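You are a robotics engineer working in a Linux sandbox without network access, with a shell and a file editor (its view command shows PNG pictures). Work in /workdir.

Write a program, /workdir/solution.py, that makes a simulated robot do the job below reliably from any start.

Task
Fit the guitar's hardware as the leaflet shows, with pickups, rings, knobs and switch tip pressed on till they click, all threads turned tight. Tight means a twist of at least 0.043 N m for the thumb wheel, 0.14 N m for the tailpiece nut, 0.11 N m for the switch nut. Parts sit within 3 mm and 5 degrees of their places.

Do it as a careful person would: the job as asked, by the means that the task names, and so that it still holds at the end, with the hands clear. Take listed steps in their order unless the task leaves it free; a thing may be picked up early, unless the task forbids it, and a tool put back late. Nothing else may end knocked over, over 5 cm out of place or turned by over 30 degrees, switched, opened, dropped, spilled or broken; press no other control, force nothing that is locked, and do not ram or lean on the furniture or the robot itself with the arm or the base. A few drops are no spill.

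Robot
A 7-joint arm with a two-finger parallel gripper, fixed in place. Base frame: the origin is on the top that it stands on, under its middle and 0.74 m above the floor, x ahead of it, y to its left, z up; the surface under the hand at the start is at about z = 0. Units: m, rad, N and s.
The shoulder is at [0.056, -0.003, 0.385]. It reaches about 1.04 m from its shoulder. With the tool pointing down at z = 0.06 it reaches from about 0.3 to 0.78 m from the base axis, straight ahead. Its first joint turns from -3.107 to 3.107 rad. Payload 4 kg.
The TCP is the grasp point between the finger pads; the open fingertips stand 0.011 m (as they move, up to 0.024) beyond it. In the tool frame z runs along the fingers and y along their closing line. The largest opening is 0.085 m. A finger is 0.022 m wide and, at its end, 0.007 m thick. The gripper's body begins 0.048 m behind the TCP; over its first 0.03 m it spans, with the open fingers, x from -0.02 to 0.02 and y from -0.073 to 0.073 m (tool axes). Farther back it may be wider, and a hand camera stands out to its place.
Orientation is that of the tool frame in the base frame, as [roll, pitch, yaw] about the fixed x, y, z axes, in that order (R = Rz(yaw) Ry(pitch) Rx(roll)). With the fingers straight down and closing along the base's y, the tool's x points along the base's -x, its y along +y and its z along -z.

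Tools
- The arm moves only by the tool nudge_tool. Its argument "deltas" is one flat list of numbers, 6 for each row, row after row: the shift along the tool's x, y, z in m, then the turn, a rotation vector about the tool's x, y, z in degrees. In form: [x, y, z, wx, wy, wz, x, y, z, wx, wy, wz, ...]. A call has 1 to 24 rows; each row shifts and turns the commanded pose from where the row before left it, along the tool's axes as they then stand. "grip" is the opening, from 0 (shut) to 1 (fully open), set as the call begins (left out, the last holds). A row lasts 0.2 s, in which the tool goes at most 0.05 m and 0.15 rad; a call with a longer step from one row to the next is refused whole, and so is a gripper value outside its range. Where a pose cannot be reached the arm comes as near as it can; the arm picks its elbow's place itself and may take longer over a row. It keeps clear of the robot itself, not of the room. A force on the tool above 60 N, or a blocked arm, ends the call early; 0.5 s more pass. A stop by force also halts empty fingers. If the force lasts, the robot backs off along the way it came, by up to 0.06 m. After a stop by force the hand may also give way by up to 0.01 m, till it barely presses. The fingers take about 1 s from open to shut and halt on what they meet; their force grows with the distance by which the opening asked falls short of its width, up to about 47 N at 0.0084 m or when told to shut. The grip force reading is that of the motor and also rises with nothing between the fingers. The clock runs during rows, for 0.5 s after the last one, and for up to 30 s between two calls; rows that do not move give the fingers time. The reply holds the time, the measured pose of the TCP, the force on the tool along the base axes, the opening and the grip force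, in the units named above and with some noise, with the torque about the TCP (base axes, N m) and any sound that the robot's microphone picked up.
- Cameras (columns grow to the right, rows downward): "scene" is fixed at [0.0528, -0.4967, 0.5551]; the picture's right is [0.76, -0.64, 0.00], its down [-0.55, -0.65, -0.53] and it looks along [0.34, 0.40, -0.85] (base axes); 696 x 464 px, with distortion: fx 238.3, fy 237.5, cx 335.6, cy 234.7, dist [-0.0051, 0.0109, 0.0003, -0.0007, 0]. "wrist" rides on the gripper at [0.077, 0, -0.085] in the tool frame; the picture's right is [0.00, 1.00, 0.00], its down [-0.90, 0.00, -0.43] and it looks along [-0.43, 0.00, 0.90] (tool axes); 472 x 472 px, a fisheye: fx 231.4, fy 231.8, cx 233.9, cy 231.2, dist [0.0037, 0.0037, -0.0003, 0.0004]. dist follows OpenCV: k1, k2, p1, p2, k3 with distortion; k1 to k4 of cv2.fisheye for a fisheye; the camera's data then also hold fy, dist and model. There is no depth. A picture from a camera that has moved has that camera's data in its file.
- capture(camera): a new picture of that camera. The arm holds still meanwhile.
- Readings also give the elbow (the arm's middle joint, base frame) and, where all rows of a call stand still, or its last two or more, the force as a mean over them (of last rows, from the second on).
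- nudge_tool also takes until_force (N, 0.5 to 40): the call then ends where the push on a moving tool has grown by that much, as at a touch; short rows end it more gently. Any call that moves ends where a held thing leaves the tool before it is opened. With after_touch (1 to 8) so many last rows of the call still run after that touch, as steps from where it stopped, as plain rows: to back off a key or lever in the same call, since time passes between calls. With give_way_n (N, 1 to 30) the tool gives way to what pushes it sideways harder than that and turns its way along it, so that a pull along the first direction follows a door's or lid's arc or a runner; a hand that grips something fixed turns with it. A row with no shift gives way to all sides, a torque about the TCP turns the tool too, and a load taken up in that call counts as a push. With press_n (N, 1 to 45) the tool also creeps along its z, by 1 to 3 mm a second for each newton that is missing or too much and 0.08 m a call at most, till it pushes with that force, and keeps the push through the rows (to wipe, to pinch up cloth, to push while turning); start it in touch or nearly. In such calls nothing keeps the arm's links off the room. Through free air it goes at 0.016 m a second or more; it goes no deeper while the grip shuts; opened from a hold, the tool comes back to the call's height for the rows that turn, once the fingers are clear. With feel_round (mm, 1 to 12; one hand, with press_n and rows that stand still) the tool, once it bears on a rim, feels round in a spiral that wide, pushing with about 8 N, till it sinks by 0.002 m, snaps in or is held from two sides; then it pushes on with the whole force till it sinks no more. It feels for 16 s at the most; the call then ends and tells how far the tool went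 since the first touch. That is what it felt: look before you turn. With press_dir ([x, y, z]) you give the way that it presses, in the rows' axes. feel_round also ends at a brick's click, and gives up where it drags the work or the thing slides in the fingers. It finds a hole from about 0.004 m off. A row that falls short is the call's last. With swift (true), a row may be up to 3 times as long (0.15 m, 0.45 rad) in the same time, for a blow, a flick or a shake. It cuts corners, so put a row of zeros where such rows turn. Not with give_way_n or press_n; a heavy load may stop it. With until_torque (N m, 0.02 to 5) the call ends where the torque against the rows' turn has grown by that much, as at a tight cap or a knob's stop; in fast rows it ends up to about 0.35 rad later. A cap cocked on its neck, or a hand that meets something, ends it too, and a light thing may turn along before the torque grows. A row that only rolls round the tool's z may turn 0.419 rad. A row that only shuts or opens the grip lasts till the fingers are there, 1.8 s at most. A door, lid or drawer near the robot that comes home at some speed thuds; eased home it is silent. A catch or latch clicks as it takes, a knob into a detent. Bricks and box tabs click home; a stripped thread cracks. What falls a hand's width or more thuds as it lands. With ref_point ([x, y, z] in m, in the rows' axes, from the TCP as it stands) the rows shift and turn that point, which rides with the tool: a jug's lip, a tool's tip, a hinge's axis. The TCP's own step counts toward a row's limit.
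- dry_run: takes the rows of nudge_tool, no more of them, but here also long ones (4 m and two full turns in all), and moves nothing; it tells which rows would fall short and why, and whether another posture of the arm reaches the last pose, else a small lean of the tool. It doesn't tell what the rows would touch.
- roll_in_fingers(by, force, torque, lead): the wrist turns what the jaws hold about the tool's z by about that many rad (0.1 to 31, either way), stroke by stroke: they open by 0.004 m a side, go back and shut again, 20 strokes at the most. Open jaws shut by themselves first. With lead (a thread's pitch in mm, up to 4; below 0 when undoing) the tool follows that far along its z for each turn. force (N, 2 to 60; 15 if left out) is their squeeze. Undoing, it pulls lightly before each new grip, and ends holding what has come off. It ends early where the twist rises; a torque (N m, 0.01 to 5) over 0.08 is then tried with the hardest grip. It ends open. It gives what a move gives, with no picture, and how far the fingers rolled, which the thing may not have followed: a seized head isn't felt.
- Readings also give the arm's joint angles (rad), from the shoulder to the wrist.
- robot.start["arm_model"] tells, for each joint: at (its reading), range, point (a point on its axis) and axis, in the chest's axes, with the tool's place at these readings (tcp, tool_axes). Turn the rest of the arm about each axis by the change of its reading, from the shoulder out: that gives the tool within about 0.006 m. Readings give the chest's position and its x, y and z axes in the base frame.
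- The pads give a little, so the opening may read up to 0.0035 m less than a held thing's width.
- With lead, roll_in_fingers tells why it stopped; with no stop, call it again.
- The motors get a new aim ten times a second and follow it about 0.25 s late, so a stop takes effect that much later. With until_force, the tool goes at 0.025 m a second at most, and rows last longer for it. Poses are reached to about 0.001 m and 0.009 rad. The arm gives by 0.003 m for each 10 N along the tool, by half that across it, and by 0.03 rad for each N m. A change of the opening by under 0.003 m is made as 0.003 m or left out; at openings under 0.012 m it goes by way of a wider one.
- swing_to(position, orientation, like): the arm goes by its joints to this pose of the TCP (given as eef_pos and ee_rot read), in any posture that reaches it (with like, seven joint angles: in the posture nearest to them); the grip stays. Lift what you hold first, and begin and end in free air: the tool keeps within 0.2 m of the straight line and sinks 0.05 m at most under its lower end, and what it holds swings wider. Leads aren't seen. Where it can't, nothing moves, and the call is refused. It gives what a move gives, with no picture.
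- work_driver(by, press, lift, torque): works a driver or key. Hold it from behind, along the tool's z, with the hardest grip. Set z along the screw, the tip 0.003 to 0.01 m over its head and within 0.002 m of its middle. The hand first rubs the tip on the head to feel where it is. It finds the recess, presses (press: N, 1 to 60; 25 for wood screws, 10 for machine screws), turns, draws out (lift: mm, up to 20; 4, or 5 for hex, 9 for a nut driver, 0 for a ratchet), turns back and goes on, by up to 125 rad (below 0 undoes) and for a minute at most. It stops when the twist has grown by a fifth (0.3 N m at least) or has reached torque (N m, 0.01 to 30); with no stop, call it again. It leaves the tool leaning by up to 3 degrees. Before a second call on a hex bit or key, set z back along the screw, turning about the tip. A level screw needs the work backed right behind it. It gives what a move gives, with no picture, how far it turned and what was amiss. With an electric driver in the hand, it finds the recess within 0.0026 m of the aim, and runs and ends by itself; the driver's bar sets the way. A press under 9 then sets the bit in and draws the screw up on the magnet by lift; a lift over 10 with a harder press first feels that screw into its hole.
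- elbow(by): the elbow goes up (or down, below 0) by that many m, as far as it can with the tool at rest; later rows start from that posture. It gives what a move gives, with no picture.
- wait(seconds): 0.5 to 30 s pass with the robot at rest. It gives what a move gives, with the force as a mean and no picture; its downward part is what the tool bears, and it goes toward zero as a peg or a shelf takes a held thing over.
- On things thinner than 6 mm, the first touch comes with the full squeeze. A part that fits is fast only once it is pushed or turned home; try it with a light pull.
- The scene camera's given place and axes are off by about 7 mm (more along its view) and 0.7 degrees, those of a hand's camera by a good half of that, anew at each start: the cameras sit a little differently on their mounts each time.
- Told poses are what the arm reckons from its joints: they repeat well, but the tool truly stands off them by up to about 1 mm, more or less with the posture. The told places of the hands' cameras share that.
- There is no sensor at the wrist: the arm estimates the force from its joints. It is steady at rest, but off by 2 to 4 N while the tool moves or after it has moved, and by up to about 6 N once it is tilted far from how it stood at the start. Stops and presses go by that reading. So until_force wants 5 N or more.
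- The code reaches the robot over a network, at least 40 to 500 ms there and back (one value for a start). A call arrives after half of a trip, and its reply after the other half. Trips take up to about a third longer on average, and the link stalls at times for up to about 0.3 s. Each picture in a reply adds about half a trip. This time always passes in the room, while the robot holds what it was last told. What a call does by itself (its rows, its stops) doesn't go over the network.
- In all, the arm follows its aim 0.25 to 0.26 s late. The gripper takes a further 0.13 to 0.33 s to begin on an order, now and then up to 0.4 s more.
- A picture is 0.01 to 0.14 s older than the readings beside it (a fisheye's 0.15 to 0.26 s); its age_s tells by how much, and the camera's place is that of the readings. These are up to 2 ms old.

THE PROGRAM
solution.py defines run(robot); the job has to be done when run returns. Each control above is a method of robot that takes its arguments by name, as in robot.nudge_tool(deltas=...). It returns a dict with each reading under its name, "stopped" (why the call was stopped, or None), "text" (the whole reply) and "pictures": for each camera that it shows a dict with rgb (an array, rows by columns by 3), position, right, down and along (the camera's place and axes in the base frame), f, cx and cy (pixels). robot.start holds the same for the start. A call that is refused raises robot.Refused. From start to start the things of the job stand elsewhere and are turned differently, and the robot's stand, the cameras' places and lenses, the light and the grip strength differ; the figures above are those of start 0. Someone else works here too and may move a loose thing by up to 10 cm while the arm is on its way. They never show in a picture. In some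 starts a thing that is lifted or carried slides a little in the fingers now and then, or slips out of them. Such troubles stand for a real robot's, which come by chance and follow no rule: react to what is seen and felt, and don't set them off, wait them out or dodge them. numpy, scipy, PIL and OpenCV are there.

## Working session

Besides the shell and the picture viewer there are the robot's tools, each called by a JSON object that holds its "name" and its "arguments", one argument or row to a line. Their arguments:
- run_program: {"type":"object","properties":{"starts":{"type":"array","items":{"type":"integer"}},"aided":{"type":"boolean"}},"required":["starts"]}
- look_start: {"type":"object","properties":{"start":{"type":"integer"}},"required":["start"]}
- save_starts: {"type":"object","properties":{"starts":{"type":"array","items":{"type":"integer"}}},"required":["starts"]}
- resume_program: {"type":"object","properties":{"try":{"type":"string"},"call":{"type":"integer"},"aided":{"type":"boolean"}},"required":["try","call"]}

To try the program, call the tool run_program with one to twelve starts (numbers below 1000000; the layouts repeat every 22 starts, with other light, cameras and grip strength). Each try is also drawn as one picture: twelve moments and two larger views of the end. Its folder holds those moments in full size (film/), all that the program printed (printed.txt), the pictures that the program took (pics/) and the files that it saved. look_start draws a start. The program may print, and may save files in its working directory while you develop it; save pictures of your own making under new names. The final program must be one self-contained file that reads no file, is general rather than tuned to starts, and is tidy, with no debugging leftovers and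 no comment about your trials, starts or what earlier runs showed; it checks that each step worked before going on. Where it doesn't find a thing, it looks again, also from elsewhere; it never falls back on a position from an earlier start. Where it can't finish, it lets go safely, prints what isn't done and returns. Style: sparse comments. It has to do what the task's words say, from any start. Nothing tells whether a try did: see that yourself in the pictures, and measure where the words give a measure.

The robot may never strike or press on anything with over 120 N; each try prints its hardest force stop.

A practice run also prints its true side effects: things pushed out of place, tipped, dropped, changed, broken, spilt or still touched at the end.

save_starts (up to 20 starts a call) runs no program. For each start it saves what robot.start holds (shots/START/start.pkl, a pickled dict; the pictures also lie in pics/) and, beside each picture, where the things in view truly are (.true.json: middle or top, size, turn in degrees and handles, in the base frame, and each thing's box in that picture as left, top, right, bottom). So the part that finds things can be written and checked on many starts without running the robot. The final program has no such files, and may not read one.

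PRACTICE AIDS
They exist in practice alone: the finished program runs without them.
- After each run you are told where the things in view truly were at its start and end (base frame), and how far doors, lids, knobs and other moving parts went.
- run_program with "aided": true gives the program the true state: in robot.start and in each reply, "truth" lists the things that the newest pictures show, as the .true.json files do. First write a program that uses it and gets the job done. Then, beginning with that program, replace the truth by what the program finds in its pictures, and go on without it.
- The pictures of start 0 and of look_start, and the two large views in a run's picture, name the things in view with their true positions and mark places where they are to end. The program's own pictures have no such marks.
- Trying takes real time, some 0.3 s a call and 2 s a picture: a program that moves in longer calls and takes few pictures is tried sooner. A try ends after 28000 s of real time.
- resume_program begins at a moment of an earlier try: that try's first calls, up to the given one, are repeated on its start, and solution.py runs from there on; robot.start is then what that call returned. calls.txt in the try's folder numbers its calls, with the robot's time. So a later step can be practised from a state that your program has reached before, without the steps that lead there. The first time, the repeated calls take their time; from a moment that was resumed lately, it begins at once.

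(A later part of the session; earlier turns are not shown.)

```bash
cd /workdir && cat src/a_base.py src/b_arm.py src/c_view.py
```

```text
"""Fits the hardware of an electric guitar. Lengths are in mm, angles in rad."""
import math
from collections import namedtuple
from dataclasses import dataclass, replace
from functools import cached_property, lru_cache
from itertools import product

import cv2
import numpy as np
from scipy import ndimage
from scipy.interpolate import CubicSpline
from scipy.optimize import least_squares
from scipy.spatial.transform import Rotation

PI = math.pi
UP = np.array([0.0, 0.0, 1.0])
FLIP = np.diag([-1.0, 1.0, -1.0])


class Trouble(Exception):
    """A step did not go as planned."""


class Refusal(Trouble):
    """A move was not begun."""


class Lost(Trouble):
    """A part is not where it was thought to be."""

    def __init__(self, part):
        super().__init__(f"the {part.kind.name} is not where it should be")
        self.part = part


def vec(*values):
    return np.array(values, float)


def wrap(angle, period=2 * PI):
    return (angle + period / 2) % period - period / 2


def rotation(vector):
    return cv2.Rodrigues(np.array(vector, float))[0]


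def rotvec(matrix):
    return Rotation.from_matrix(matrix).as_rotvec()


def spin(yaw):
    c, s = math.cos(yaw), math.sin(yaw)
    return np.array([[c, -s, 0], [s, c, 0], [0, 0, 1.0]])


def heading(yaw):
    return vec(math.cos(yaw), math.sin(yaw), 0)


def bearing(direction):
    return math.atan2(direction[1], direction[0])


def at_height(point, z):
    return vec(point[0], point[1], z)


def apart(a, b):
    return math.hypot(a[0] - b[0], a[1] - b[1])


def pointing(yaw, lean=0.0):
    """Tool axes. Yaw runs from the camera to the fingers; a lean lowers the camera."""
    return spin(yaw) @ rotation([0, -lean, 0]) @ FLIP


def attitude(axes):
    """The yaw and the lean of tool axes."""
    return bearing(axes[:, 1]) - PI / 2, math.atan2(-axes[2, 0], -axes[2, 2])


def overhang(opening):
    """How far the fingertips stand beyond the TCP."""
    return np.interp(opening, [0, 12, 25, 40, 60, 85], [23.8, 24.4, 23.9, 22.4, 18.7, 10.9])
class Chain:
    """The arm's kinematics."""

    def __init__(self, start):
        model, chest = start["arm_model"], np.array(start["chest axes"]).T
        origin = np.array(start["chest position"])
        self.at, self.limits = np.array(model["at"]), np.array(model["range"])
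        self.points = (np.array(model["point"]) @ chest.T + origin) * 1000
        self.axes = np.array(model["axis"]) @ chest.T
        self.axes /= np.linalg.norm(self.axes, axis=1, keepdims=True)
        self.tcp = (chest @ np.array(model["tcp"]) + origin) * 1000
        self.tool = rotation(rotvec(chest @ np.array(model["tool_axes"]).T))
        self.shoulder = at_height(self.points[0], self.points[1][2])
        self.hand = np.linalg.norm(self.tcp - self.points[5])

    def forward(self, joints):
        turn, shift, points, axes = np.eye(3), np.zeros(3), [], []
        for point, axis, angle in zip(self.points, self.axes, joints - self.at):
            points.append(turn @ point + shift)
            axes.append(turn @ axis)
            step = rotation(axes[-1] * angle)
            turn, shift = step @ turn, step @ (shift - points[-1]) + points[-1]
        return turn @ self.tcp + shift, turn @ self.tool, np.array(points), np.array(axes)

    def polar(self, tcp, axes):
        """The wrist's radius and bearing about the first joint, and the hand's angles."""
        wrist = tcp - self.hand * axes[:, 2] - self.shoulder
        yaw, lean = attitude(axes)
        return vec(math.hypot(*wrist[:2]), bearing(wrist), tcp[2], wrap(yaw - bearing(wrist) - PI), lean)

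    def from_polar(self, radius, azimuth, z, roll, lean):
        axes = pointing(roll + azimuth + PI, lean)
        return at_height(self.shoulder + radius * heading(azimuth) + self.hand * axes[:, 2], z), axes

    def span(self, tcp, axes):
        return np.linalg.norm(tcp - self.hand * axes[:, 2] - self.shoulder)

    def posture(self, tcp, axes):
        """Joint angles with the elbow up, or None if the pose is not well within reach."""
        if not 250 < self.span(tcp, axes) < 710:
            return None
        _, azimuth, _, roll, _ = self.polar(tcp, axes)
        joints = vec(azimuth, 0.3, 0, 1.9, 0, 0.95, roll)
        for _ in range(30):
            place, turn, points, hinges = self.forward(joints)
            error = np.r_[tcp - place, 300 * rotvec(axes @ turn.T)]
            if np.linalg.norm(error) < 0.5:
                room = np.minimum(joints - self.limits[:, 0], self.limits[:, 1] - joints)
                fine = (room > [0.3, 0.1, 0, 0.01, 1.5, 0.1, 0.15]).all() and joints[5] > 0.2
                return joints if fine and abs(roll) < 2.9 else None
            jacobian = np.r_[np.cross(hinges, place - points).T, 300 * hinges.T]
            jacobian[:, 2] = 0
            step = jacobian.T @ np.linalg.solve(jacobian @ jacobian.T + 10 * np.eye(6), error)
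            joints = joints + step * min(1, 0.5 / np.abs(step).max())
        return None


class Arm:
    """Moves the tool to poses in the base frame and keeps its latest readings."""

    STILL = [0.0] * 6

    def __init__(self, robot):
        self.robot, self.chain = robot, Chain(robot.start)
        self.mount, self.gains, self.clicked = np.zeros(6), np.ones(3), False
        self.read(robot.start)

    def read(self, reply, keep_aim=False):
        self.text, self.stopped = reply.get("text", ""), reply.get("stopped")
        self.tcp = np.array(reply["eef_pos"]) * 1000
        self.axes = Rotation.from_euler("xyz", reply["ee_rot"]).as_matrix()
        self.opening, self.force = reply["opening"] * 1000, np.array(reply["contact_force"])
        self.joints = np.array(reply["joint angles"])
        self.clicked |= any(sound in self.text for sound in ("snap", "click"))
        if not keep_aim:
            self.aim = self.tcp, self.axes

    def call(self, name, keep_aim=False, **arguments):
        try:
            self.read(getattr(self.robot, name)(**arguments), keep_aim)
        except self.robot.Refused as refusal:
            raise Refusal(f"{name} was refused: {refusal}") from None

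    def send(self, rows, **options):
        self.call("nudge_tool", deltas=[float(value) for row in rows for value in row], **options)

    def is_at(self, tcp, axes, reach=4.0, turn=0.04):
        return np.linalg.norm(self.tcp - tcp) < reach and np.linalg.norm(rotvec(self.axes.T @ axes)) < turn

    def rows(self, goal, goal_axes, step):
        (tcp, axes), rows = self.aim, []
        turn = rotvec(axes.T @ goal_axes)
        count = math.ceil(max(1, np.linalg.norm(goal - tcp) / step, np.linalg.norm(turn) / 0.145))
        for _ in range(min(count, 22)):
            rows.append([*(axes.T @ (goal - self.aim[0]) / count / 1000), *np.degrees(turn / count)])
            tcp, axes = tcp + (goal - self.aim[0]) / count, axes @ rotation(turn / count)
        return rows, (tcp, axes), count <= 22

    def move(self, tcp, axes=None, step=45, rest=0, slack=4.0, **options):
        """A straight move. Returns False if it ended at a touch that was asked for."""
        axes, last = self.aim[1] if axes is None else axes, False
        while not last:
            rows, end, last = self.rows(tcp, axes, step)
            self.send(rows + [self.STILL] * rest, **options)
            if self.stopped and "until_force" in options:
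                return False
            if self.stopped or not self.is_at(*end, slack, slack / 100):
                raise Trouble(f"the hand fell short ({self.stopped})")
            self.aim = end
        return True

    def swing(self, tcp, axes, joints):
        orientation = Rotation.from_matrix(axes).as_euler("xyz")
        self.call("swing_to", position=(tcp / 1000).tolist(), orientation=orientation.tolist(),
                  like=joints.tolist())
        if self.stopped or not self.is_at(tcp, axes):
            raise Trouble(f"the swing fell short ({self.stopped})")
        self.aim = tcp, axes

    def settle(self, tcp, axes):
        """Goes to a pose and takes out what the joints' friction leaves."""
        self.move(tcp, axes, step=20, rest=2)
        for _ in range(4):
            if apart(self.tcp, tcp) < 0.5 and self.is_at(tcp, axes, 0.9, 0.01):
                break
            self.aim = self.tcp, self.axes
            self.move(tcp, axes, rest=2)
        self.aim = self.tcp, self.axes

    def lower(self, z, step=2.0):
        """Goes straight down to this height, or until the hand meets something."""
        return self.move(at_height(self.aim[0], z), step=step, slack=6, until_force=6)

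    def lift(self, height):
        """Goes straight up, whatever the hand was last told."""
        self.aim = self.tcp, self.axes
        self.send(self.rows(self.tcp + height * UP, self.axes, 8)[0])

    def push(self, force, **options):
        self.send([self.STILL] * 4, press_n=force, press_dir=(-self.axes[2]).tolist(), **options)

    def grip(self, opening):
        aim = self.aim
        self.send([self.STILL], grip=float(np.clip(opening / 85, 0, 1)))
        self.aim = aim

    def look(self):
        self.call("wait", keep_aim=True, seconds=0.5)
        picture = self.robot.capture(camera="wrist")["pictures"]["wrist"]
        return View(picture, self.opening, self.mount, self.gains)
def edge_field(rgb):
    """Edges as unit vectors at twice their normals' angles, fading where they are faint."""
    dx, dy = (cv2.Scharr(rgb, -1, *order) / 32 for order in ((1, 0), (0, 1)))
    energy = (dx * dx + dy * dy).mean(2)
    scale = 2 * cv2.GaussianBlur(energy, None, 1.5) + 3 * np.median(energy[energy > 0.01]) + 4
    field = np.dstack([(dx * dx - dy * dy).mean(2), 2 * (dx * dy).mean(2)]) / scale[..., None]
    return field / np.sqrt(np.linalg.norm(field, axis=2, keepdims=True) + 0.1)


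class View:
    """A picture of the hand's fisheye camera; mount corrects the camera's told pose."""

    def __init__(self, picture, opening, mount, gains):
        self.rgb, self.opening = np.asarray(picture["rgb"], np.float32) * np.float32(gains), opening
        self.told = (np.array(picture["position"]) * 1000,
                     np.array([picture["right"], picture["down"], picture["along"]], float))
        self.focal = vec(picture["f"], picture.get("fy", picture["f"]))
        self.centre = vec(picture["cx"], picture["cy"])
        self.bend = np.r_[np.array(picture["dist"], float)[3::-1], 1]
        self.remount(mount)

    @cached_property
    def edges(self):
        field = edge_field(self.rgb)
        return cv2.GaussianBlur(field, None, 1.3), field

    def remount(self, mount):
        place, axes = self.told
        self.place, self.axes = place + axes.T @ mount[:3], rotation(mount[3:] / 1000) @ axes

    def pixels(self, points):
        local = (points - self.place) @ self.axes.T
        radius = np.hypot(local[..., 0], local[..., 1]) + 1e-9
        angle = np.arctan2(radius, local[..., 2])
        scale = angle * np.polyval(self.bend, angle ** 2) / radius
        return local[..., :2] * scale[..., None] * self.focal + self.centre

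    def rays(self, pixels):
        flat = (pixels - self.centre) / self.focal
        radius = angle = np.linalg.norm(flat, axis=-1, keepdims=True) + 1e-9
        for _ in range(3):
            angle = radius / np.polyval(self.bend, angle ** 2)
        return np.concatenate([flat / radius * np.sin(angle), np.cos(angle)], -1) @ self.axes

    def ground(self, pixels, z):
        rays = self.rays(pixels)
        return self.place + rays * (z - self.place[2]) / rays[..., 2:]

    def shows(self, pixels):
        """Which pixels lie in the lens circle and clear of the fingers."""
        x, y = pixels[..., 0] - self.centre[0], pixels[..., 1] - self.centre[1]
        between = (np.abs(x) < self.opening - 35) & (y < 100)
        return (np.hypot(x, y) < 226) & ((y < 15) | between)

    def sample(self, pixels, layer=None):
        layer = self.rgb if layer is None else layer
        return cv2.remap(layer, pixels.astype(np.float32), None, cv2.INTER_LINEAR)

    def plan(self, points):
        """The colours at a grid of points, and which of them are in view."""
        pixels = self.pixels(points)
        return self.sample(pixels), self.shows(pixels)


def grid(centre, half, step, z=0.0):
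    x, y = np.meshgrid(*(np.arange(-half, half + step / 2, step) + c for c in centre[:2]))
    return np.dstack([x, y, np.full_like(x, z)])


def blueness(rgb):
    return (rgb[..., 2] - rgb[..., 0]) / (rgb[..., 2] + rgb[..., 0] + 10)


def white_balance(views):
    """Gains that make the table, the commonest dull colour, a neutral mid grey."""
    colours = np.concatenate([rgb[shown] for rgb, shown in
                              (view.plan(grid(view.place, 350, 7.0)) for view in views)])
    colours = colours[(colours.min(1) > 60) & (colours.max(1) < 230) & (np.abs(blueness(colours)) < 0.15)]
    grey = np.median(colours, 0)
    for _ in range(3):
        grey = np.median(colours[np.abs(blueness(colours) - blueness(grey)) < 0.04], 0)
    return np.float32(125 / grey)
```

```bash
cd /workdir && cat src/d_guitar.py src/e_parts.py src/f_room.py
```

```text
# The guitar's own frame: origin in the neck cavity, x across the body, y toward the tail.
TOP = 43.2
OUTLINE = vec((-36, -69), (-74, -71), (-104, -54), (-112, -13), (-106, 26), (-111, 62), (-128, 99),
              (-140, 136), (-149, 174), (-148, 211), (-139, 248), (-112, 279), (-79, 296), (-42, 303),
              (1, 303), (38, 299), (74, 290), (109, 268), (133, 240), (145, 201), (143, 166), (132, 127),
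              (116, 93), (107, 56), (108, 14), (119, -21), (125, -57), (107, -94), (71, -99), (34, -83))
EDGE_RADIUS = 4.0
CAVITY, CAVITIES = (71.5, 39.5), (0.0, 96.0)


def rectangle(length, width):
    return vec((-1, -1), (1, -1), (1, 1), (-1, 1)) * [length / 2, width / 2]


def spot_guitar(views):
    """The rough pose (x, y, yaw) of the blue body, or None."""
    step, points = 5.0, grid((250, 0), 900, 5.0, TOP)
    votes = np.full(points.shape[:2], -2, np.float32)
    for view in views:
        rgb, shown = view.plan(points)
        votes = np.maximum(votes, np.where(shown, np.clip((blueness(rgb) - 0.11) / 0.08, -1, 1), -2))
    votes[votes < -1] = 0
    best = 0.0, None
    for yaw in np.radians(np.arange(0, 360, 3)):
        def cells(shape):
            return np.round((shape @ spin(yaw)[:2, :2].T / step + 70) * 16).astype(np.int32)
        body = cv2.fillPoly(np.zeros((141, 141), np.uint8), [cells(OUTLINE)], 1, shift=4)
        pattern = 2.0 * body - cv2.dilate(body, np.ones((11, 11)))
        for y in CAVITIES:
            cv2.fillPoly(pattern, [cells(rectangle(*CAVITY) + [0, y])], -4, shift=4)
        match = cv2.filter2D(votes, -1, pattern / np.abs(pattern).sum(), borderType=cv2.BORDER_CONSTANT)
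        _, score, _, (column, row) = cv2.minMaxLoc(match)
        best = max(best, (score, (*points[row, column, :2], wrap(yaw))), key=lambda pair: pair[0])
    return vec(*best[1]) if best[0] > 0.55 else None


def placed(pose, points):
    """Points of a frame at pose (x, y, yaw), in the base frame."""
    return points @ spin(pose[2]).T + [pose[0], pose[1], 0]


def unplaced(pose, points):
    return (points - at_height(pose, 0)) @ spin(pose[2])


def cavity_rims(cavities):
    """Points on the cavities' rims, with normals that point into the blue."""
    length, width = CAVITY
    rows = []
    for y in cavities:
        for s in (-1, 1):
            rows += [(t * length, y + s * width / 2, TOP, 0, s, 0) for t in np.linspace(-0.4, 0.4, 11)]
            rows += [(s * length / 2, y + t * width, TOP, s, 0, 0) for t in np.linspace(-0.35, 0.35, 7)]
    return np.hsplit(np.array(rows).reshape(-1, 6), 2)


def blue_edges(view, points, normals, reach):
    """Where the blue begins near each point: indices, pixels and normals in the picture."""
    pixels = view.pixels(points)
    along = view.pixels(points + np.cross(normals, UP)) - pixels
    across = along[:, ::-1] * [1, -1] / np.linalg.norm(along, axis=1, keepdims=True)
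    across *= np.sign(((view.pixels(points + normals) - pixels) * across).sum(1))[:, None]
    offsets = np.arange(-reach - 3, reach + 3.1, 0.5)
    rgb = view.sample(pixels[:, None] + offsets[:, None] * across[:, None])
    blue = rgb[..., 2] - rgb[..., 0]
    level = ndimage.uniform_filter1d(np.maximum(blue, 0), 4, axis=1)
    best = np.argmax(level[:, 9:-3] - 1.5 * level[:, 3:-9], axis=1) + 6
    window = np.take_along_axis(blue, best[:, None] + np.arange(-6, 7), 1)
    low, high = window[:, :2].mean(1), window[:, -2:].mean(1)
    share = (window[:, 1:-1] - low[:, None]) / np.maximum(high - low, 1)[:, None]
    found = pixels + (offsets[best] + 2.75 - share.sum(1) / 2)[:, None] * across
    good = np.flatnonzero((high > 22) & (low < 0.35 * high) & view.shows(found) & (rgb.max((1, 2)) < 250))
    return good, found[good], across[good]


class Guitar:
    """Keeps track of the guitar's pose (x, y, yaw) by the edges of its blue top."""

    def __init__(self, pose):
        self.pose, self.cavities = pose, list(CAVITIES)
        curve = CubicSpline(np.arange(len(OUTLINE)), np.c_[OUTLINE, np.full(len(OUTLINE), TOP)])
        steps = np.arange(0.5, len(OUTLINE) - 1.5, 0.2)
        self.edge, self.inward = curve(steps), np.cross(curve(steps, 1), UP)
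        self.inward /= np.linalg.norm(self.inward, axis=1, keepdims=True)

    def place(self, x, y, z=TOP):
        return placed(self.pose, vec(x, y, z))

    def local(self, points):
        return unplaced(self.pose, points)

    def skyline(self, view):
        """The rounded edge as this view sees it from over the body: indices and points."""
        sight = self.local(view.place) - self.edge
        angle = np.arctan2((sight * self.inward).sum(1), sight[:, 2])
        seen = np.flatnonzero((angle > 0.1) & (angle < 0.75))
        return seen, (self.edge + self.inward * EDGE_RADIUS * np.tan(angle / 2)[:, None])[seen]

    def fit(self, views, mount=None, reaches=(12, 5, 2)):
        """Refines the pose, and the camera's mount if given. Returns the share of edges that agree."""
        share = 0.0
        for reach in reaches:
            sightings, expected = [], 0
            for view in views:
                points, normals = cavity_rims(self.cavities)
                if mount is None:
                    seen, skyline = self.skyline(view)
                    points, normals = np.r_[points, skyline], np.r_[normals, self.inward[seen]]
                expected += view.shows(view.pixels(placed(self.pose, points))).sum()
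                good, pixels, across = blue_edges(view, placed(self.pose, points),
                                                  normals @ spin(self.pose[2]).T, reach)
                sightings.append((view, points[good], pixels, across))
            if sum(len(sighting[1]) for sighting in sightings) < 30:
                return 0.0

            def misses(state):
                for view in views if mount is not None else ():
                    view.remount(state[3:])
                return np.concatenate([((view.pixels(placed(state, points)) - pixels) * across).sum(1)
                                       for view, points, pixels, across in sightings])

            state = self.pose if mount is None else np.r_[self.pose, mount]
            state = least_squares(misses, state, loss="soft_l1", f_scale=0.3, x_scale="jac").x
            self.pose, share = state[:3], (np.abs(misses(state)) < 0.8).sum() / expected
            if mount is not None:
                mount[:] = state[3:]
        return share

    def trace_edge(self, views):
        """Moves the stored edge onto the one that is seen."""
        shifts = [[] for _ in self.edge]
        for view in views:
            seen, skyline = self.skyline(view)
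            good, pixels, _ = blue_edges(view, placed(self.pose, skyline),
                                         self.inward[seen] @ spin(self.pose[2]).T, 4)
            for index, gap in zip(seen[good], self.local(view.ground(pixels, TOP)) - skyline[good]):
                shifts[index].append(gap @ self.inward[index])
        self.edge += self.inward * vec(*(np.median(shift) if shift else 0 for shift in shifts))[:, None]
PAD = 11.0  # half of a finger's width


@dataclass(frozen=True)
class Kind:
    """A kind of part. Catch, rest and home are heights of its underside over the guitar's top."""

    name: str
    size: tuple
    hold: float  # the fingertips' height over its underside
    catch: float  # where it stops if it misses its seat
    rest: float
    home: float
    straddle: float = 0.0  # the opening at which the fingertips meet its top
    thread: float = 0.0  # rad from rest to home
    twist: float = 0.0  # N m, with a margin
    squeeze: float = 9.0

    @property
    def round(self):
        return self.size[0] == self.size[1]

    @property
    def engaged(self):
        return max(self.rest, self.catch - 3)

    @property
    def clicks(self):
        return self.home < self.rest and not self.thread


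WHEEL = Kind("thumb wheel", (19, 19, 6), -2.3, 22, 6.8, 3.8, straddle=10, thread=25, twist=0.1)
TAILPIECE = Kind("tailpiece", (18, 102, 12), 3, 19.5, -0.2, -0.2)
CAP = Kind("tailpiece nut", (20, 20, 13), 1.5, 19.5, 17.3, 12.3, thread=37.5, twist=0.2)
BRIDGE = Kind("bridge", (14, 88, 12), 2, 22, 9.8, 9.8)
SILVER_PICKUP = Kind("silver pickup", (38, 70, 26), 16, 0, -12.2, -13.8)
BLACK_PICKUP = replace(SILVER_PICKUP, name="black pickup")
RING = Kind("pickup ring", (47, 90, 8), 4, 12, 0.8, -0.2, straddle=41.5, squeeze=3.5)
PLATE = Kind("switch plate", (36, 36, 4), -1, 12, -0.2, -0.2, straddle=17)
SWITCH_NUT = Kind("switch nut", (21, 21, 8), 1.5, 27.5, 13.8, 3.8, straddle=15, thread=37.5, twist=0.17)
TIP = Kind("switch tip", (12, 12, 19), 4, 27.5, 19, 18)
GOLD_KNOB = Kind("gold knob", (25, 25, 16), 3, 12.5, 2.8, 1.8)
BLACK_KNOB = replace(GOLD_KNOB, name="black knob")
RAIL = Kind("parts rail", (45, 200, 8), 0, 0, 0, 0)

# The leaflet's steps, with their places in the guitar's frame.
Job = namedtuple("Job", "kind x y")
JOBS = [Job(WHEEL, 37, 150), Job(WHEEL, -37, 150), Job(TAILPIECE, 0, 202),
        Job(CAP, 41, 202), Job(CAP, -41, 202), Job(BRIDGE, 0, 150),
        Job(SILVER_PICKUP, 0, 0), Job(BLACK_PICKUP, 0, 96), Job(RING, 0, 0), Job(RING, 0, 96),
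        Job(PLATE, 80, -48), Job(SWITCH_NUT, 80, -48), Job(TIP, 80, -48),
        Job(GOLD_KNOB, -88, 82), Job(GOLD_KNOB, -107.5, 138),
        Job(BLACK_KNOB, -114, 196), Job(BLACK_KNOB, -92, 252)]


def prism(place, yaw, size, top, corner=0.0, bottom=-50.0, run=0.0):
    """An upright solid with rounded corners; its -x face recedes by run for each mm of height."""
    return place[0], place[1], yaw, size[0] / 2, size[1] / 2, corner, bottom, top, run


def cylinder(place, diameter, top):
    return prism(place, 0, (diameter, diameter), top, diameter / 2)


@dataclass(eq=False)
class Part:
    """The axes run across it, along it, and to the side that is up when it is fitted."""

    kind: Kind
    centre: np.ndarray
    axes: np.ndarray
    score: float = 1.0

    @property
    def upright(self):
        return self.axes[2, 2] > 0.98

    def extent(self, direction):
        """Half of its size along a direction."""
        shares = np.abs(direction @ self.axes) * self.kind.size / 2
        return math.hypot(*shares[:2]) + shares[2] if self.kind.round else shares.sum()

    @property
    def bottom(self):
        return self.centre[2] - self.extent(UP)

    def corners(self):
        return self.centre + vec(*product((-0.5, 0, 0.5), repeat=3)) * self.kind.size @ self.axes.T

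    def solid(self):
        yaw = bearing(self.axes[:, 0 if self.upright else 2])
        size = 2 * self.extent(heading(yaw)), 2 * self.extent(heading(yaw + PI / 2))
        corner = min(size) / 2 if self.kind.round and self.upright else 0
        return prism(self.centre, yaw, size, self.centre[2] + self.extent(UP), corner)


def seated(job, guitar, height, yaw=PI / 2):
    """The job's part on the guitar with its underside at this height."""
    centre = guitar.place(job.x, job.y, TOP + height + job.kind.size[2] / 2)
    return Part(job.kind, centre, spin(guitar.pose[2] + yaw))


class Grasp(namedtuple("Grasp", "offset turn width")):
    """A part's centre and axes in the tool's frame, and the width between the fingers."""

    @classmethod
    def of(cls, part, tcp, axes, width):
        return cls(axes.T @ (part.centre - tcp), axes.T @ part.axes, width)

    def pose(self, part):
        axes = part.axes @ self.turn.T
        return part.centre - axes @ self.offset, axes


def grip_pose(point, axes, width, low):
    """The tool's pose that grips a width at a point with the fingers' lowest corner at height low."""
    lean, drop = attitude(axes)[1], point[2] - low
    inset = min(PAD, max(drop, 1) / (2 * abs(math.sin(lean)) + 1e-9))
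    depth = (drop - inset * abs(math.sin(lean))) / math.cos(lean)
    return point - axes @ vec(math.copysign(PAD - inset, lean), 0, overhang(width) - depth), axes
CAMERA = vec(77, 0, -85)
STAND_UP = (193, 420, 265)  # the leaflet and the plan, each on its sloping stand


def block(x, y, z, step, margin):
    """Rows of (x, y, z, margin) on the faces of a box."""
    lines = [np.linspace(*ends, math.ceil(abs(ends[1] - ends[0]) / step) + 1) for ends in (x, y, z)]
    points = np.stack(np.meshgrid(*lines), -1).reshape(-1, 3)
    points = points[(points[..., None] == vec(x, y, z)).any((1, 2))]
    return np.c_[points, np.full(len(points), margin)]


@lru_cache(None)
def hand_shape(opening):
    """The gripper, its camera and the wrist as points with margins, in the tool's frame."""
    y, tip = opening / 2, overhang(opening)
    half = np.vstack([block((-PAD, PAD), (y, y + 7), (tip - 10, tip), 3.7, 0),
                      block((-PAD, PAD), (y, y + 11.5), (tip - 22, tip - 16), 5.5, 0),
                      block((-PAD, PAD), (y, y + 15), (tip - 38, tip - 28), 7.5, 0.5),
                      block((-13, 13), (y + 3, y + 31), (tip - 58, tip - 46), 9, 2),
                      block((-18, 18), (y + 1, y + 12), (-60, tip - 40), 9, 2),
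                      block((-18, 18), (12, max(60, y + 28)), (-87, -58), 12, 3),
                      block((-28, 28), (0, 40), (-140, -65), 14, 4),
                      block((42, 100), (0, 20), (-120, -72), 14, 4),
                      block((-62, -40), (0, 20), (-145, -95), 20, 5),
                      block((45, 80), (0, 42), (-195, -160), 20, 6)])
    wrist = [(0, 0, z, 49) for z in range(-345, -150, 30)]
    return np.vstack([half, half * [1, -1, 1, 1], wrist])


def gaps(points, solids):
    """The level distance from each point to each solid's side, below zero within it."""
    x, y, yaw, half_x, half_y, corner, _, _, run = solids.T
    dx, dy = points[:, :1] - x, points[:, 1:2] - y
    along, across = dx * np.cos(yaw) + dy * np.sin(yaw), dy * np.cos(yaw) - dx * np.sin(yaw)
    along = np.maximum(along, run * points[:, 2:3] - along) - half_x + corner
    across = np.abs(across) - half_y + corner
    return (np.hypot(np.maximum(along, 0), np.maximum(across, 0))
            + np.minimum(np.maximum(along, across), 0) - corner)


def clearance(solids, tcp, axes, opening, load=None):
    """The least level gap, up to 15 mm, between the hand and whatever stands as high as it."""
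    shape = hand_shape(round(opening))
    shape = shape if load is None else np.vstack([shape, load])
    points, margins = tcp + shape[:, :3] @ axes.T, shape[:, 3]
    points[:, 2] -= margins + 0.4
    if points[:, 2].min() < 0:
        return -1.0
    solids = solids[solids[:, 7] > points[:, 2].min()]
    solids = solids[gaps(at_height(tcp, 0)[None], solids)[0] < 140 + 350 * math.hypot(*axes[:2, 2])]
    level = points[:, 2:] < solids[:, 7]
    low = level.any(1)
    return np.where(level[low], gaps(points[low], solids) - margins[low, None], 15).min(initial=15)


def hidden(solids, eye, points):
    """Which points a solid hides from the eye."""
    blocked = np.zeros(len(points), bool)
    if len(points):
        middle = points.mean(0)
        way = middle + np.linspace(0, 1, 8)[:, None] * (eye - middle)
        solids = solids[gaps(way, solids).min(0) < np.linalg.norm(points - middle, axis=1).max() + 25]
    for z in np.geomspace(12, eye[2], 24):
        cut = solids[(solids[:, 6] <= z) & (z <= solids[:, 7])]
        if len(cut):
            share = (z - points[:, 2:]) / (eye[2] - points[:, 2:])
            blocked |= (share[:, 0] > 0) & (gaps(points + share * (eye - points), cut) < 0).any(1)
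    return blocked


class Room:
    """What stands on the table, as far as it is known. The table's frame is where the guitar lay at first."""

    def __init__(self, shoulder):
        self.guitar, self.frame, self.rail, self.stand_ups, self.walls = None, None, None, [], []
        self.loose, self.doubts, self.fitted, self.dropped = [], [], [], False
        self.mount = [prism((15, 45), 0, (215, 350), 101, bottom=70), cylinder((0, 0), 230, 70),
                      cylinder(shoulder, 110, 450), cylinder((-58, 172), 70, 1500)]

    def place(self, x, y, z=0.0):
        return placed(self.frame, vec(x, y, z))

    def on_guitar(self, x, y, size, top, corner=0.0, bottom=-50.0):
        return prism(self.guitar.place(x, y), self.guitar.pose[2], size, top, corner, bottom)

    def neck(self):
        shaft = [self.on_guitar(0, -85.5 - 109 * i, (55 - 2.7 * i, 109), 55.5, bottom=32) for i in range(4)]
        return shaft + [self.on_guitar(0, -533, (124, 140), 59, bottom=24)]

    def body(self):
        return [self.on_guitar(-2, 194, (298, 222), TOP, 85), self.on_guitar(0, 40, (226, 226), TOP, 25),
                self.on_guitar(78, -40, (100, 122), TOP, 25)]

    def screens(self):
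        """The large solids, which may hide a part."""
        return np.array(self.mount + self.stand_ups + self.neck() + self.body())

    def shelves(self):
        """The solids that a part may lie on."""
        solids = [prism(self.place(0, 110), self.frame[2], (335, 455), 3)] + self.body() + self.neck()
        if self.rail is not None:
            solids += [self.rail.solid()]
            solids += [cylinder(self.rail.centre + y * self.rail.axes[:, 1], 13, 16) for y in (-75, -25, 25, 75)]
        return solids

    def supports(self, place):
        """The heights at which a part at this place may lie, from low to high."""
        solids = np.array(self.shelves())
        depths = -gaps(at_height(place, 0)[None], solids)[0]
        floor = solids[(depths > 12) & (solids[:, 6] < 0), 7].max(initial=0)
        return sorted({floor, *solids[(depths > -4) & (solids[:, 7] > floor), 7]})

    def fitted_parts(self):
        return [seated(job, self.guitar, job.kind.home) for job in self.fitted]

    def solids(self, without=None):
        solids = self.mount + self.walls + self.stand_ups
        if self.guitar is not None:
            solids += self.shelves() + [part.solid() for part in self.loose + self.fitted_parts() if part is not without]
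            solids += [cylinder(self.guitar.place(job.x, job.y), 6, TOP + job.kind.catch)
                       for job in JOBS if job.kind.round and job.kind is not PLATE]
        return np.array(solids)
```

```bash
cd /workdir && cat src/g_vision.py src/h_pilot.py
```

```text
# How the parts look: hue, lightness range, (inset, height) of their rims, and the marks
# (x, y, width, length) on their tops and undersides.
Look = namedtuple("Look", "hue light rims marks bores", defaults=((), ()))
GREY, CREAM, GOLD, ORANGE, WOOD = (0.005, 0.01), (0.02, 0.05), (0.1, 0.22), (0.26, 0.12), (0.11, 0.08)
POLES = [(x, y, 5, 5) for x in (-9, 9) for y in np.arange(-2.5, 3) * 10.25]
SADDLES, SADDLES_HUE = [(0, 0, 5.5, 59)], (0.06, 0.13)


def holes(diameter, *places):
    return [(0, y, diameter, diameter) for y in places or (0,)]


LOOKS = {
    WHEEL: Look(GOLD, (30, 255), [(0.5, 0), (0.5, 6.3)], holes(5.3), holes(5.3)),
    TAILPIECE: Look(GREY, (10, 90), [(0, 0), (0, 12)], holes(7.3, -41, 41), holes(7.3, -41, 41)),
    CAP: Look(GREY, (50, 255), [(0.2, 0), (0.8, 8), (2.7, 11.5)], (), holes(6.5)),
    BRIDGE: Look(GREY, (50, 255), [(0.3, 0), (0, 9.3)], holes(6.6, -37, 37) + SADDLES, holes(6.6, -37, 37)),
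    SILVER_PICKUP: Look(GREY, (55, 255), [(0.5, 0), (0.5, 26)], POLES),
    BLACK_PICKUP: Look(GREY, (5, 70), [(0.5, 0), (0.5, 26)], POLES),
    RING: Look(CREAM, (50, 255), [(0, 0), (0, 8)], [(0, 0, 39, 71)], [(0, 0, 39, 71)]),
    PLATE: Look(CREAM, (60, 255), [(0, 0), (0, 4)], holes(12.5), holes(12.5)),
    SWITCH_NUT: Look(GREY, (40, 255), [(0.3, 0), (0.3, 8)], holes(12.4), holes(12.4)),
    TIP: Look(ORANGE, (30, 200), [(0, 0), (0, 13), (2.3, 19)], (), holes(4.5)),
    GOLD_KNOB: Look(GOLD, (30, 255), [(0.5, 0), (1.2, 15.6)], (), holes(6.5)),
    BLACK_KNOB: Look(GREY, (5, 70), [(0.5, 0), (1.2, 15.6)], (), holes(6.5)),
    RAIL: Look(WOOD, (40, 200), [(0, 0), (0, 8)]),
}


def polygon(width, length, z, count=24):
    if width != length:
        return np.c_[rectangle(width, length), np.full(4, z)]
    return vec(*(at_height(heading(2 * PI * i / count) * width / 2, z) for i in range(count)))


@lru_cache(None)
def wire_model(kind):
    """Points on a part's edges, each with its tangent and the normals of the two faces that meet there.

    A tangent's length is its weight, and a part's long edges weigh no more than its short ones."""
    (width, length, height), look, rows = kind.size, LOOKS[kind], []

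    def add(starts, ends, ones, others):
        for start, end, one, other in zip(*np.broadcast_arrays(starts, ends, ones, others)):
            count = math.ceil(np.linalg.norm(end - start) / 4.8)
            tangent = (end - start) / count * [1, width / length, 1]
            rows.extend((start + (end - start) * (i + 0.5) / count, tangent, one, other) for i in range(count))

    rims = [polygon(width - 2 * inset, length - 2 * inset, z - height / 2) for inset, z in look.rims]
    faces = [np.cross(np.roll(low, -1, 0) - low, high - low) for low, high in zip(rims, rims[1:])]
    faces = [-UP] + [face / np.linalg.norm(face, axis=1, keepdims=True) for face in faces] + [UP]
    for rim, below, above in zip(rims, faces, faces[1:]):
        add(rim, np.roll(rim, -1, 0), below, above)
    for low, high, face in zip(rims, rims[1:], faces[1:]):
        add(low, high, face, np.roll(face, 1, 0))
    for marks, rim, normal in ((look.marks, rims[-1], UP), (look.bores, rims[0], -UP)):
        for x, y, *size in marks:
            mark = polygon(*size, rim[0, 2], 12) + [x, y, 0]
            add(mark, np.roll(mark, -1, 0), normal, normal)
    return np.array(rows).transpose(1, 0, 2)


def visible_edges(part, view, solids):
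    """The edge points that a view shows, the edges' directions in it, and their weights."""
    points, tangents, ones, others = wire_model(part.kind) @ part.axes.T
    sight = view.place - part.centre - points
    sight /= np.linalg.norm(sight, axis=1, keepdims=True)
    one, other, bend = (ones * sight).sum(1), (others * sight).sum(1), (ones * others).sum(1)
    inner = (np.minimum(one, other) > 0.15) * np.where(bend > 0.999, 1, 0.5 * (bend < 0.93))
    weights = np.where(one * other < 0, 1, inner)
    points, tangents, weights = points[weights > 0], tangents[weights > 0], weights[weights > 0]
    pixels = view.pixels(points + part.centre)
    run = (view.pixels(points + part.centre + tangents) - pixels) @ [1, 1j]
    shown = view.shows(pixels) & ~hidden(solids, view.place, points + part.centre)
    weights = weights * np.abs(run) / (weights * np.abs(run)).sum()
    return points[shown], -np.exp(-2j * np.angle(run[shown])), weights[shown]


def align(part, views, solids, spread, rounds=9):
    """Moves a part's model onto the edges in the views. Returns it and how well it fits."""
    random, part, spread, score = np.random.default_rng(0), replace(part), vec(*spread), 0.0
    for step in range(rounds):
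        if step % 3 == 0:
            models = [(view, *visible_edges(part, view, solids), part.axes) for view in views]
        tries = random.normal(size=(90, 6)) * spread * (np.arange(90) > 0)[:, None]
        scores, total = np.zeros(len(tries)), 0.25
        for view, points, directions, weights, axes in models:
            if len(points):
                points = points @ axes @ part.axes.T
                moved = part.centre + points + tries[:, None, :3] + np.cross(tries[:, None, 3:], points)
                field = view.sample(view.pixels(moved), view.edges[step >= rounds // 3]) @ [1, 1j]
                scores += (field * directions).real @ weights
                total += weights.sum()
        best = tries[np.argsort(-scores)[:9]]
        mean = np.linspace(0.2, 0.0222, 9) @ best
        part.centre, part.axes = part.centre + mean[:3], rotation(mean[3:]) @ part.axes
        spread, score = 0.4 * spread + 0.6 * best.std(0), scores.max() / total
    return part, score


def hue_of(rgb):
    return -np.diff(rgb, axis=-1) / (rgb.sum(-1, keepdims=True) + 15)


def part_colours(part, views, solids):
    """The part's median colour in each view, taken just inside its edges."""
    points, tangents, ones, others = wire_model(part.kind)
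    outer = (ones * others).sum(1) < 0.9
    points = np.vstack([(points + 2 * np.cross(normals, tangents) * sign / np.linalg.norm(tangents, axis=1)[:, None])[outer]
                        for normals, sign in ((ones, -1), (others, 1))]) @ part.axes.T + part.centre
    normals, colours = np.vstack([ones[outer], others[outer]]) @ part.axes.T, []
    for view in views:
        sight, pixels = view.place - points, view.pixels(points)
        seen = ((normals * sight).sum(1) > 0.3 * np.linalg.norm(sight, axis=1)) & view.shows(pixels)
        seen &= ~hidden(solids, view.place, points)
        if seen.sum() > 4:
            colours.append(np.median(view.sample(pixels[None, seen])[0], 0))
    return np.array(colours).reshape(-1, 3)


def colour_match(part, views, solids):
    """From 0 to 1, how well the colours suit the kind. Glare in a view or two does not count."""
    look, colours = LOOKS[part.kind], part_colours(part, views, solids)
    if not len(colours):
        return 0.0
    hue_gap = np.quantile(np.linalg.norm(hue_of(colours) - look.hue, axis=1), 0.3)
    light = np.quantile(colours.mean(1), 0.35)
    light_gap = math.log(np.clip(light, *look.light) / (light + 1e-3))
    return math.exp(-(hue_gap / (0.06 + 0.25 * math.hypot(*look.hue))) ** 2 - (light_gap / 0.5) ** 2)


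def pickup_kind(part, views):
    """The poles are brighter than the black cover and darker than the silver one."""
    poles = vec(*((x, y, 13) for x, y, _, _ in POLES))
    contrasts = []
    for view in views:
        on, off = (view.pixels(part.centre + points @ part.axes.T) for points in (poles, poles * [0.45, 1, 1]))
        contrasts += list(np.log((view.sample(on[None])[0].sum(1) + 9) / (view.sample(off[None])[0].sum(1) + 9))[view.shows(on)])
    return BLACK_PICKUP if np.sum(contrasts) > 0 else SILVER_PICKUP


def postures(part, supports):
    """Ways that a part may lie near a guess, with the spreads to try round each."""
    kind, yaw = part.kind, bearing(part.axes[:, 0])
    for support in supports:
        yield Part(kind, at_height(part.centre, support + kind.size[2] / 2), spin(yaw)), (
            2.5, 2.5, 0, 0, 0, 0 if kind.round else 5 / kind.size[1])
    if kind in (WHEEL, SWITCH_NUT) and supports[0] == RAIL.size[2]:
        for side in np.arange(4) * PI / 2:
            yield Part(kind, at_height(part.centre, 15), rotation(0.45 * heading(side))), (2, 2, 1.5, 0.2, 0.2, 0)
    if kind is TIP:
        for side in np.arange(8) * PI / 4:
            yield Part(kind, at_height(part.centre, supports[-1] + 6), rotation(PI / 2 * heading(side))), (2.5, 2.5, 0, 0, 0, 0.25)


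def recognise(guess, views, room):
    """The part of the guess's kind that best explains the views near it."""
    solids, fits = room.screens(), []
    for part, spread in postures(guess, room.supports(guess.centre)):
        part, part.score = align(part, views, solids, spread)
        if spread[3]:
            part.score *= 0.93 if 0.7 < part.axes[2, 2] < 0.96 else 0
        fits.append(part)
    part = max(fits, key=lambda part: part.score)
    if part.kind in (SILVER_PICKUP, BLACK_PICKUP):
        part.kind = pickup_kind(part, views)
    part.score *= colour_match(part, views, solids)
    return part


def nearest_views(views, point, solids, count=5):
    views = [view for view in views if view.shows(view.pixels(point))]
    return sorted(views, key=lambda view: np.linalg.norm(view.place - point) ** 2 / view.place[2]
                  + 400 * hidden(solids, view.place, point[None])[0])[:count]


def layer(views, solids, points):
    """The edges and hues that the views agree on at a level grid of points."""
    edges, hues, count = 0, 0, 0.3
    for view in views:
        rgb, shown = view.plan(points)
        coarse = points[2::5, 2::5].reshape(-1, 3)
        near = np.linalg.norm(coarse - view.place, axis=1) < 1.65 * view.place[2]
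        near[near] = ~hidden(solids, view.place, coarse[near])
        near = cv2.resize(np.float32(near).reshape(points[2::5, 2::5].shape[:2]), shown.shape[::-1])
        weight = cv2.erode(near * shown, np.ones((3, 3)))[..., None]
        edges, hues, count = edges + weight * edge_field(rgb), hues + weight * hue_of(rgb), count + weight
    return edges / count, hues / count


def rim_scores(kind, yaw, edges, step):
    """How well the edges of a part's top match at each place of a layer."""
    points, tangents, _, others = wire_model(kind) @ spin(yaw).T
    half = math.ceil(math.hypot(*kind.size[:2]) / 2 / step) + 2
    kernel, top = np.zeros((2 * half + 1,) * 2, complex), others[:, 2] > 0.99
    run = tangents[top] @ [1, 1j, 0]
    for share in (-0.33, 0, 0.33):
        columns, rows = np.round((points[top] + share * tangents[top])[:, :2] / step + half).astype(int).T
        np.add.at(kernel, (rows, columns), -run ** 2 / np.abs(run) / np.abs(run).sum() / 3)
    return sum(cv2.filter2D(edges[..., i], -1, part, borderType=cv2.BORDER_CONSTANT)
               for i, part in enumerate((kernel.real, kernel.imag)))


def guesses(kind, layers):
    """The likeliest places and yaws of a kind; a layer is (points, yaw, step, edges, hues)."""
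    found = []
    for points, turn, step, edges, hues in layers:
        yaws = [0.0] if kind.round else np.arange(0, PI, 7 / kind.size[1])
        best, best_yaw = np.full(edges.shape[:2], -1.0), np.zeros(edges.shape[:2])
        for yaw in yaws:
            scores = rim_scores(kind, yaw, edges, step)
            best_yaw[scores > best] = yaw
            best = np.maximum(best, scores)
        if kind.round or kind is BRIDGE:
            hue, radius = (SADDLES_HUE, 1.5) if kind is BRIDGE else (LOOKS[kind].hue, kind.size[0] / 2 - 3)
            band = cv2.circle(np.zeros((25, 25)), (12, 12), round(radius / step), 1)
            gap = np.linalg.norm(cv2.filter2D(hues, -1, band / band.sum()) - hue, axis=2)
            best = (best + 0.2 * (kind is TIP)) * np.exp(-(gap / (0.06 + 0.4 * math.hypot(*hue))) ** 2)
        peaks = (best == cv2.dilate(best, np.ones((9, 9)))) & (best > 0.1)
        found += [Part(kind, place, spin(turn + yaw), score)
                  for place, yaw, score in zip(points[peaks], best_yaw[peaks], best[peaks])]
    return distinct(best_first(found)[:60])


def clash(one, other):
    """Whether two parts claim the same place."""
    return any(gaps(a.centre[None], np.array([b.solid()]))[0, 0] < max(min(a.kind.size[:2]) / 2 - 12, -2.5)
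               for a, b in ((one, other), (other, one)))


def distinct(parts, known=()):
    """The parts that clash with none before them and with no known one."""
    kept = list(known)
    for part in parts:
        if not any(clash(part, other) for other in kept):
            kept.append(part)
    return kept[len(known):]


def best_first(parts):
    return sorted(parts, key=lambda part: -part.score)


def find_parts(views, room, kinds, box, base):
    """The parts that may lie on a level, within a box of the table's frame."""
    solids, step, pose, heights = room.screens(), 1.6, room.frame, vec(7, 14, 23)
    x, y = np.meshgrid(*(np.arange(*ends, step) for ends in box))
    grids = [placed(pose, np.dstack([x, y, np.full_like(x, base + z)])) for z in heights]
    layers = [(points, pose[2], step, *layer(views, solids, points)) for points in grids]
    for kind in kinds:
        own = [layers[np.argmin(np.abs(heights - kind.size[2]))]]
        found = [guess for guess in guesses(kind, layers if kind.round else own)
                 if abs(room.supports(guess.centre)[0] - base) < 20 or room.supports(guess.centre)[-1] > base > 0]
        yield best_first(recognise(guess, nearest_views(views, guess.centre, solids), room) for guess in found[:6])


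def measure(guess, views, room):
    """What close views show near a guess: a part of its kind or of a similar one, or None."""
    similar = WHEEL, CAP, SWITCH_NUT, GOLD_KNOB, BLACK_KNOB
    part = best_first(recognise(replace(guess, kind=kind), views, room)
                      for kind in (similar if guess.kind in similar else [guess.kind]))[0]
    return part if part.score > 0.27 else None


def still_there(part, view, room):
    """False if the view shows that the part is gone or has moved."""
    solids = room.screens()
    if visible_edges(part, view, solids)[2].sum() < 0.4:
        return True
    seen, score = align(part, [view], solids, (2, 2, 0, 0, 0, 0), 6)
    return score > 0.17 and apart(seen.centre, part.centre) < 3


def find_stand_ups(views, pose):
    """The solids of the leaflet and the plan, by their white feet beyond the guitar's mat."""
    depth, length, height = STAND_UP
    x, y = np.meshgrid(np.arange(170, 330, 1.5), np.arange(-680, 680, 5.0))
    steps = []
    for view in views:
        rgb, shown = view.plan(placed(pose, np.dstack([x, y, 0 * x])))
        light = np.log(rgb.mean(2) + 10)
        steps.append(np.ma.array(cv2.Sobel(light, -1, 1, 0, ksize=1), mask=~shown))
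    steps, feet = np.clip(np.ma.median(np.ma.stack(steps), 0).filled(0), 0, 0.2), []
    for slope in np.arange(-0.2, 0.2, 0.005):
        line = np.zeros((length // 5, 61), np.float32)
        line[np.arange(len(line)), np.round(30 + slope * np.linspace(-0.5, 0.5, len(line)) * length / 1.5).astype(int)] = 1
        match = cv2.filter2D(steps, -1, line / len(line), borderType=cv2.BORDER_CONSTANT)
        feet += zip(match.max(1), x[0, match.argmax(1)], y[:, 0], np.full(len(y), -slope))
    solids, taken = [], []
    for score, foot_x, foot_y, yaw in sorted(feet, reverse=True):
        if score > 0.08 and all(abs(foot_y - other) > 0.9 * length for other in taken):
            taken.append(foot_y)
            middle = placed(pose, vec(foot_x, foot_y, 0) + depth / 2 * heading(yaw))
            solids.append(prism(middle, pose[2] + yaw, (depth, length + 20), height, run=depth / height))
    return solids[:2]
CARRY = 125.0


def both_ways(*values):
    return [0.0] + [sign * value for value in values for sign in (1, -1)]


class Pilot(Arm):
    """Chooses poses and ways that keep the hand clear of the room."""

    def __init__(self, robot):
        super().__init__(robot)
        self.room, self.load = Room(self.chain.shoulder), None

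    def inward(self, point):
        return bearing(self.chain.shoulder - point)

    def effort(self, tcp, axes):
        """How awkward a pose is, with the way up from it."""
        _, _, _, roll, lean = self.chain.polar(tcp, axes)
        near, far = sorted(self.chain.span(at_height(tcp, z), axes) for z in (tcp[2], max(tcp[2], CARRY)))
        if near < 252 or far > 705 or abs(roll) > 2.85:
            return math.inf
        return 5 * abs(lean) + 0.15 * roll ** 2 + max(0, 262 - near, far - 690) / 20

    def easiest(self, poses, opening, solids, least=1.5):
        """The cost of the easiest pose that is in reach and clear, and that pose or None."""
        best = math.inf, None
        for effort, pose in sorted(((self.effort(*pose), pose) for pose in poses), key=lambda pair: pair[0]):
            if effort >= best[0]:
                break
            room = clearance(solids, *pose, opening)
            cost = effort + (max(0, 10 - room) / 5) ** 2
            if room >= least and cost < best[0] and all(
                    self.chain.posture(at_height(pose[0], z), pose[1]) is not None
                    for z in {pose[0][2], max(pose[0][2], CARRY)}):
                best = cost, pose
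        return best

    def route(self, tcp, axes):
        """Poses with their postures that lead from over the hand to over a goal."""
        solids = self.room.solids()
        for height, legs in product((CARRY, 160, 230, 310), (1, 3)):
            first, last = (self.chain.polar(at_height(place, max(place[2], height)), turn)
                           for place, turn in (self.aim, (tcp, axes)))
            poses = [self.chain.from_polar(*state) for state in np.linspace(first, last, legs + 1)]
            postures = [self.chain.posture(*pose) for pose in poses]
            if poses[0][0][2] < self.aim[0][2] + 10:
                postures[0] = self.joints
            if any(posture is None for posture in postures):
                continue
            way = [joints for a, b in zip(postures, postures[1:]) for joints in np.linspace(a, b, 24 // legs)]
            if all(clearance(solids, *self.chain.forward(joints)[:2], self.opening, self.load) > 5
                   for joints in way[1:]):
                return poses, postures
        raise Refusal("there is no clear way")

    def travel(self, tcp, axes):
        poses, postures = self.route(tcp, axes)
        if poses[0][0][2] > self.aim[0][2] + 2:
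            self.move(poses[0][0], step=20)
        for pose, posture in zip(poses[1:], postures[1:]):
            self.swing(*pose, posture)
        if tcp[2] < self.aim[0][2] - 1:
            self.move(tcp, step=20)

    def look_from(self, eye, target, yaws=None):
        """A view of the target with the camera at the eye, or None if there is none to be had."""
        poses = []
        for yaw, lean in product(yaws or self.inward(eye) + vec(*both_ways(0.5, 1, 1.5, 2, 2.5)),
                                 both_ways(0.12, 0.25, 0.4, 0.55)):
            axes = pointing(yaw, lean)
            x, y, z = axes.T @ (target - eye)
            if -0.25 < math.atan2(-x, z) < 0.33 and abs(y) < 0.9 * z:
                poses.append((eye - axes @ CAMERA, axes))
        _, pose = self.easiest([pose for pose in poses if pose[0][2] > 58], self.opening, self.room.solids(), 9)
        if pose is None:
            return None
        try:
            self.travel(*pose)
        except Refusal:
            return None
        return self.look()

    def look_round(self, target, count, distances, slopes):
        """Views of the target from several sides."""
        solids, views = self.room.screens(), []
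        eyes = [(i + j, target + distance * (math.sin(slope) * heading(side) + math.cos(slope) * UP))
                for (i, distance), (j, slope) in product(enumerate(distances), enumerate(slopes))
                for side in self.inward(target) + PI / 2 + np.arange(12) * PI / 6]

        def cost(option):
            return option[0] + sum(4 * max(0, math.cos(bearing(option[1] - target) - bearing(view.place - target)) + 0.5)
                                   for view in views)

        while eyes and len(views) < count:
            eyes.sort(key=cost)
            _, eye = eyes.pop(0)
            if not hidden(solids, eye, target[None])[0]:
                views += filter(None, [self.look_from(eye, target)])
        return views
```

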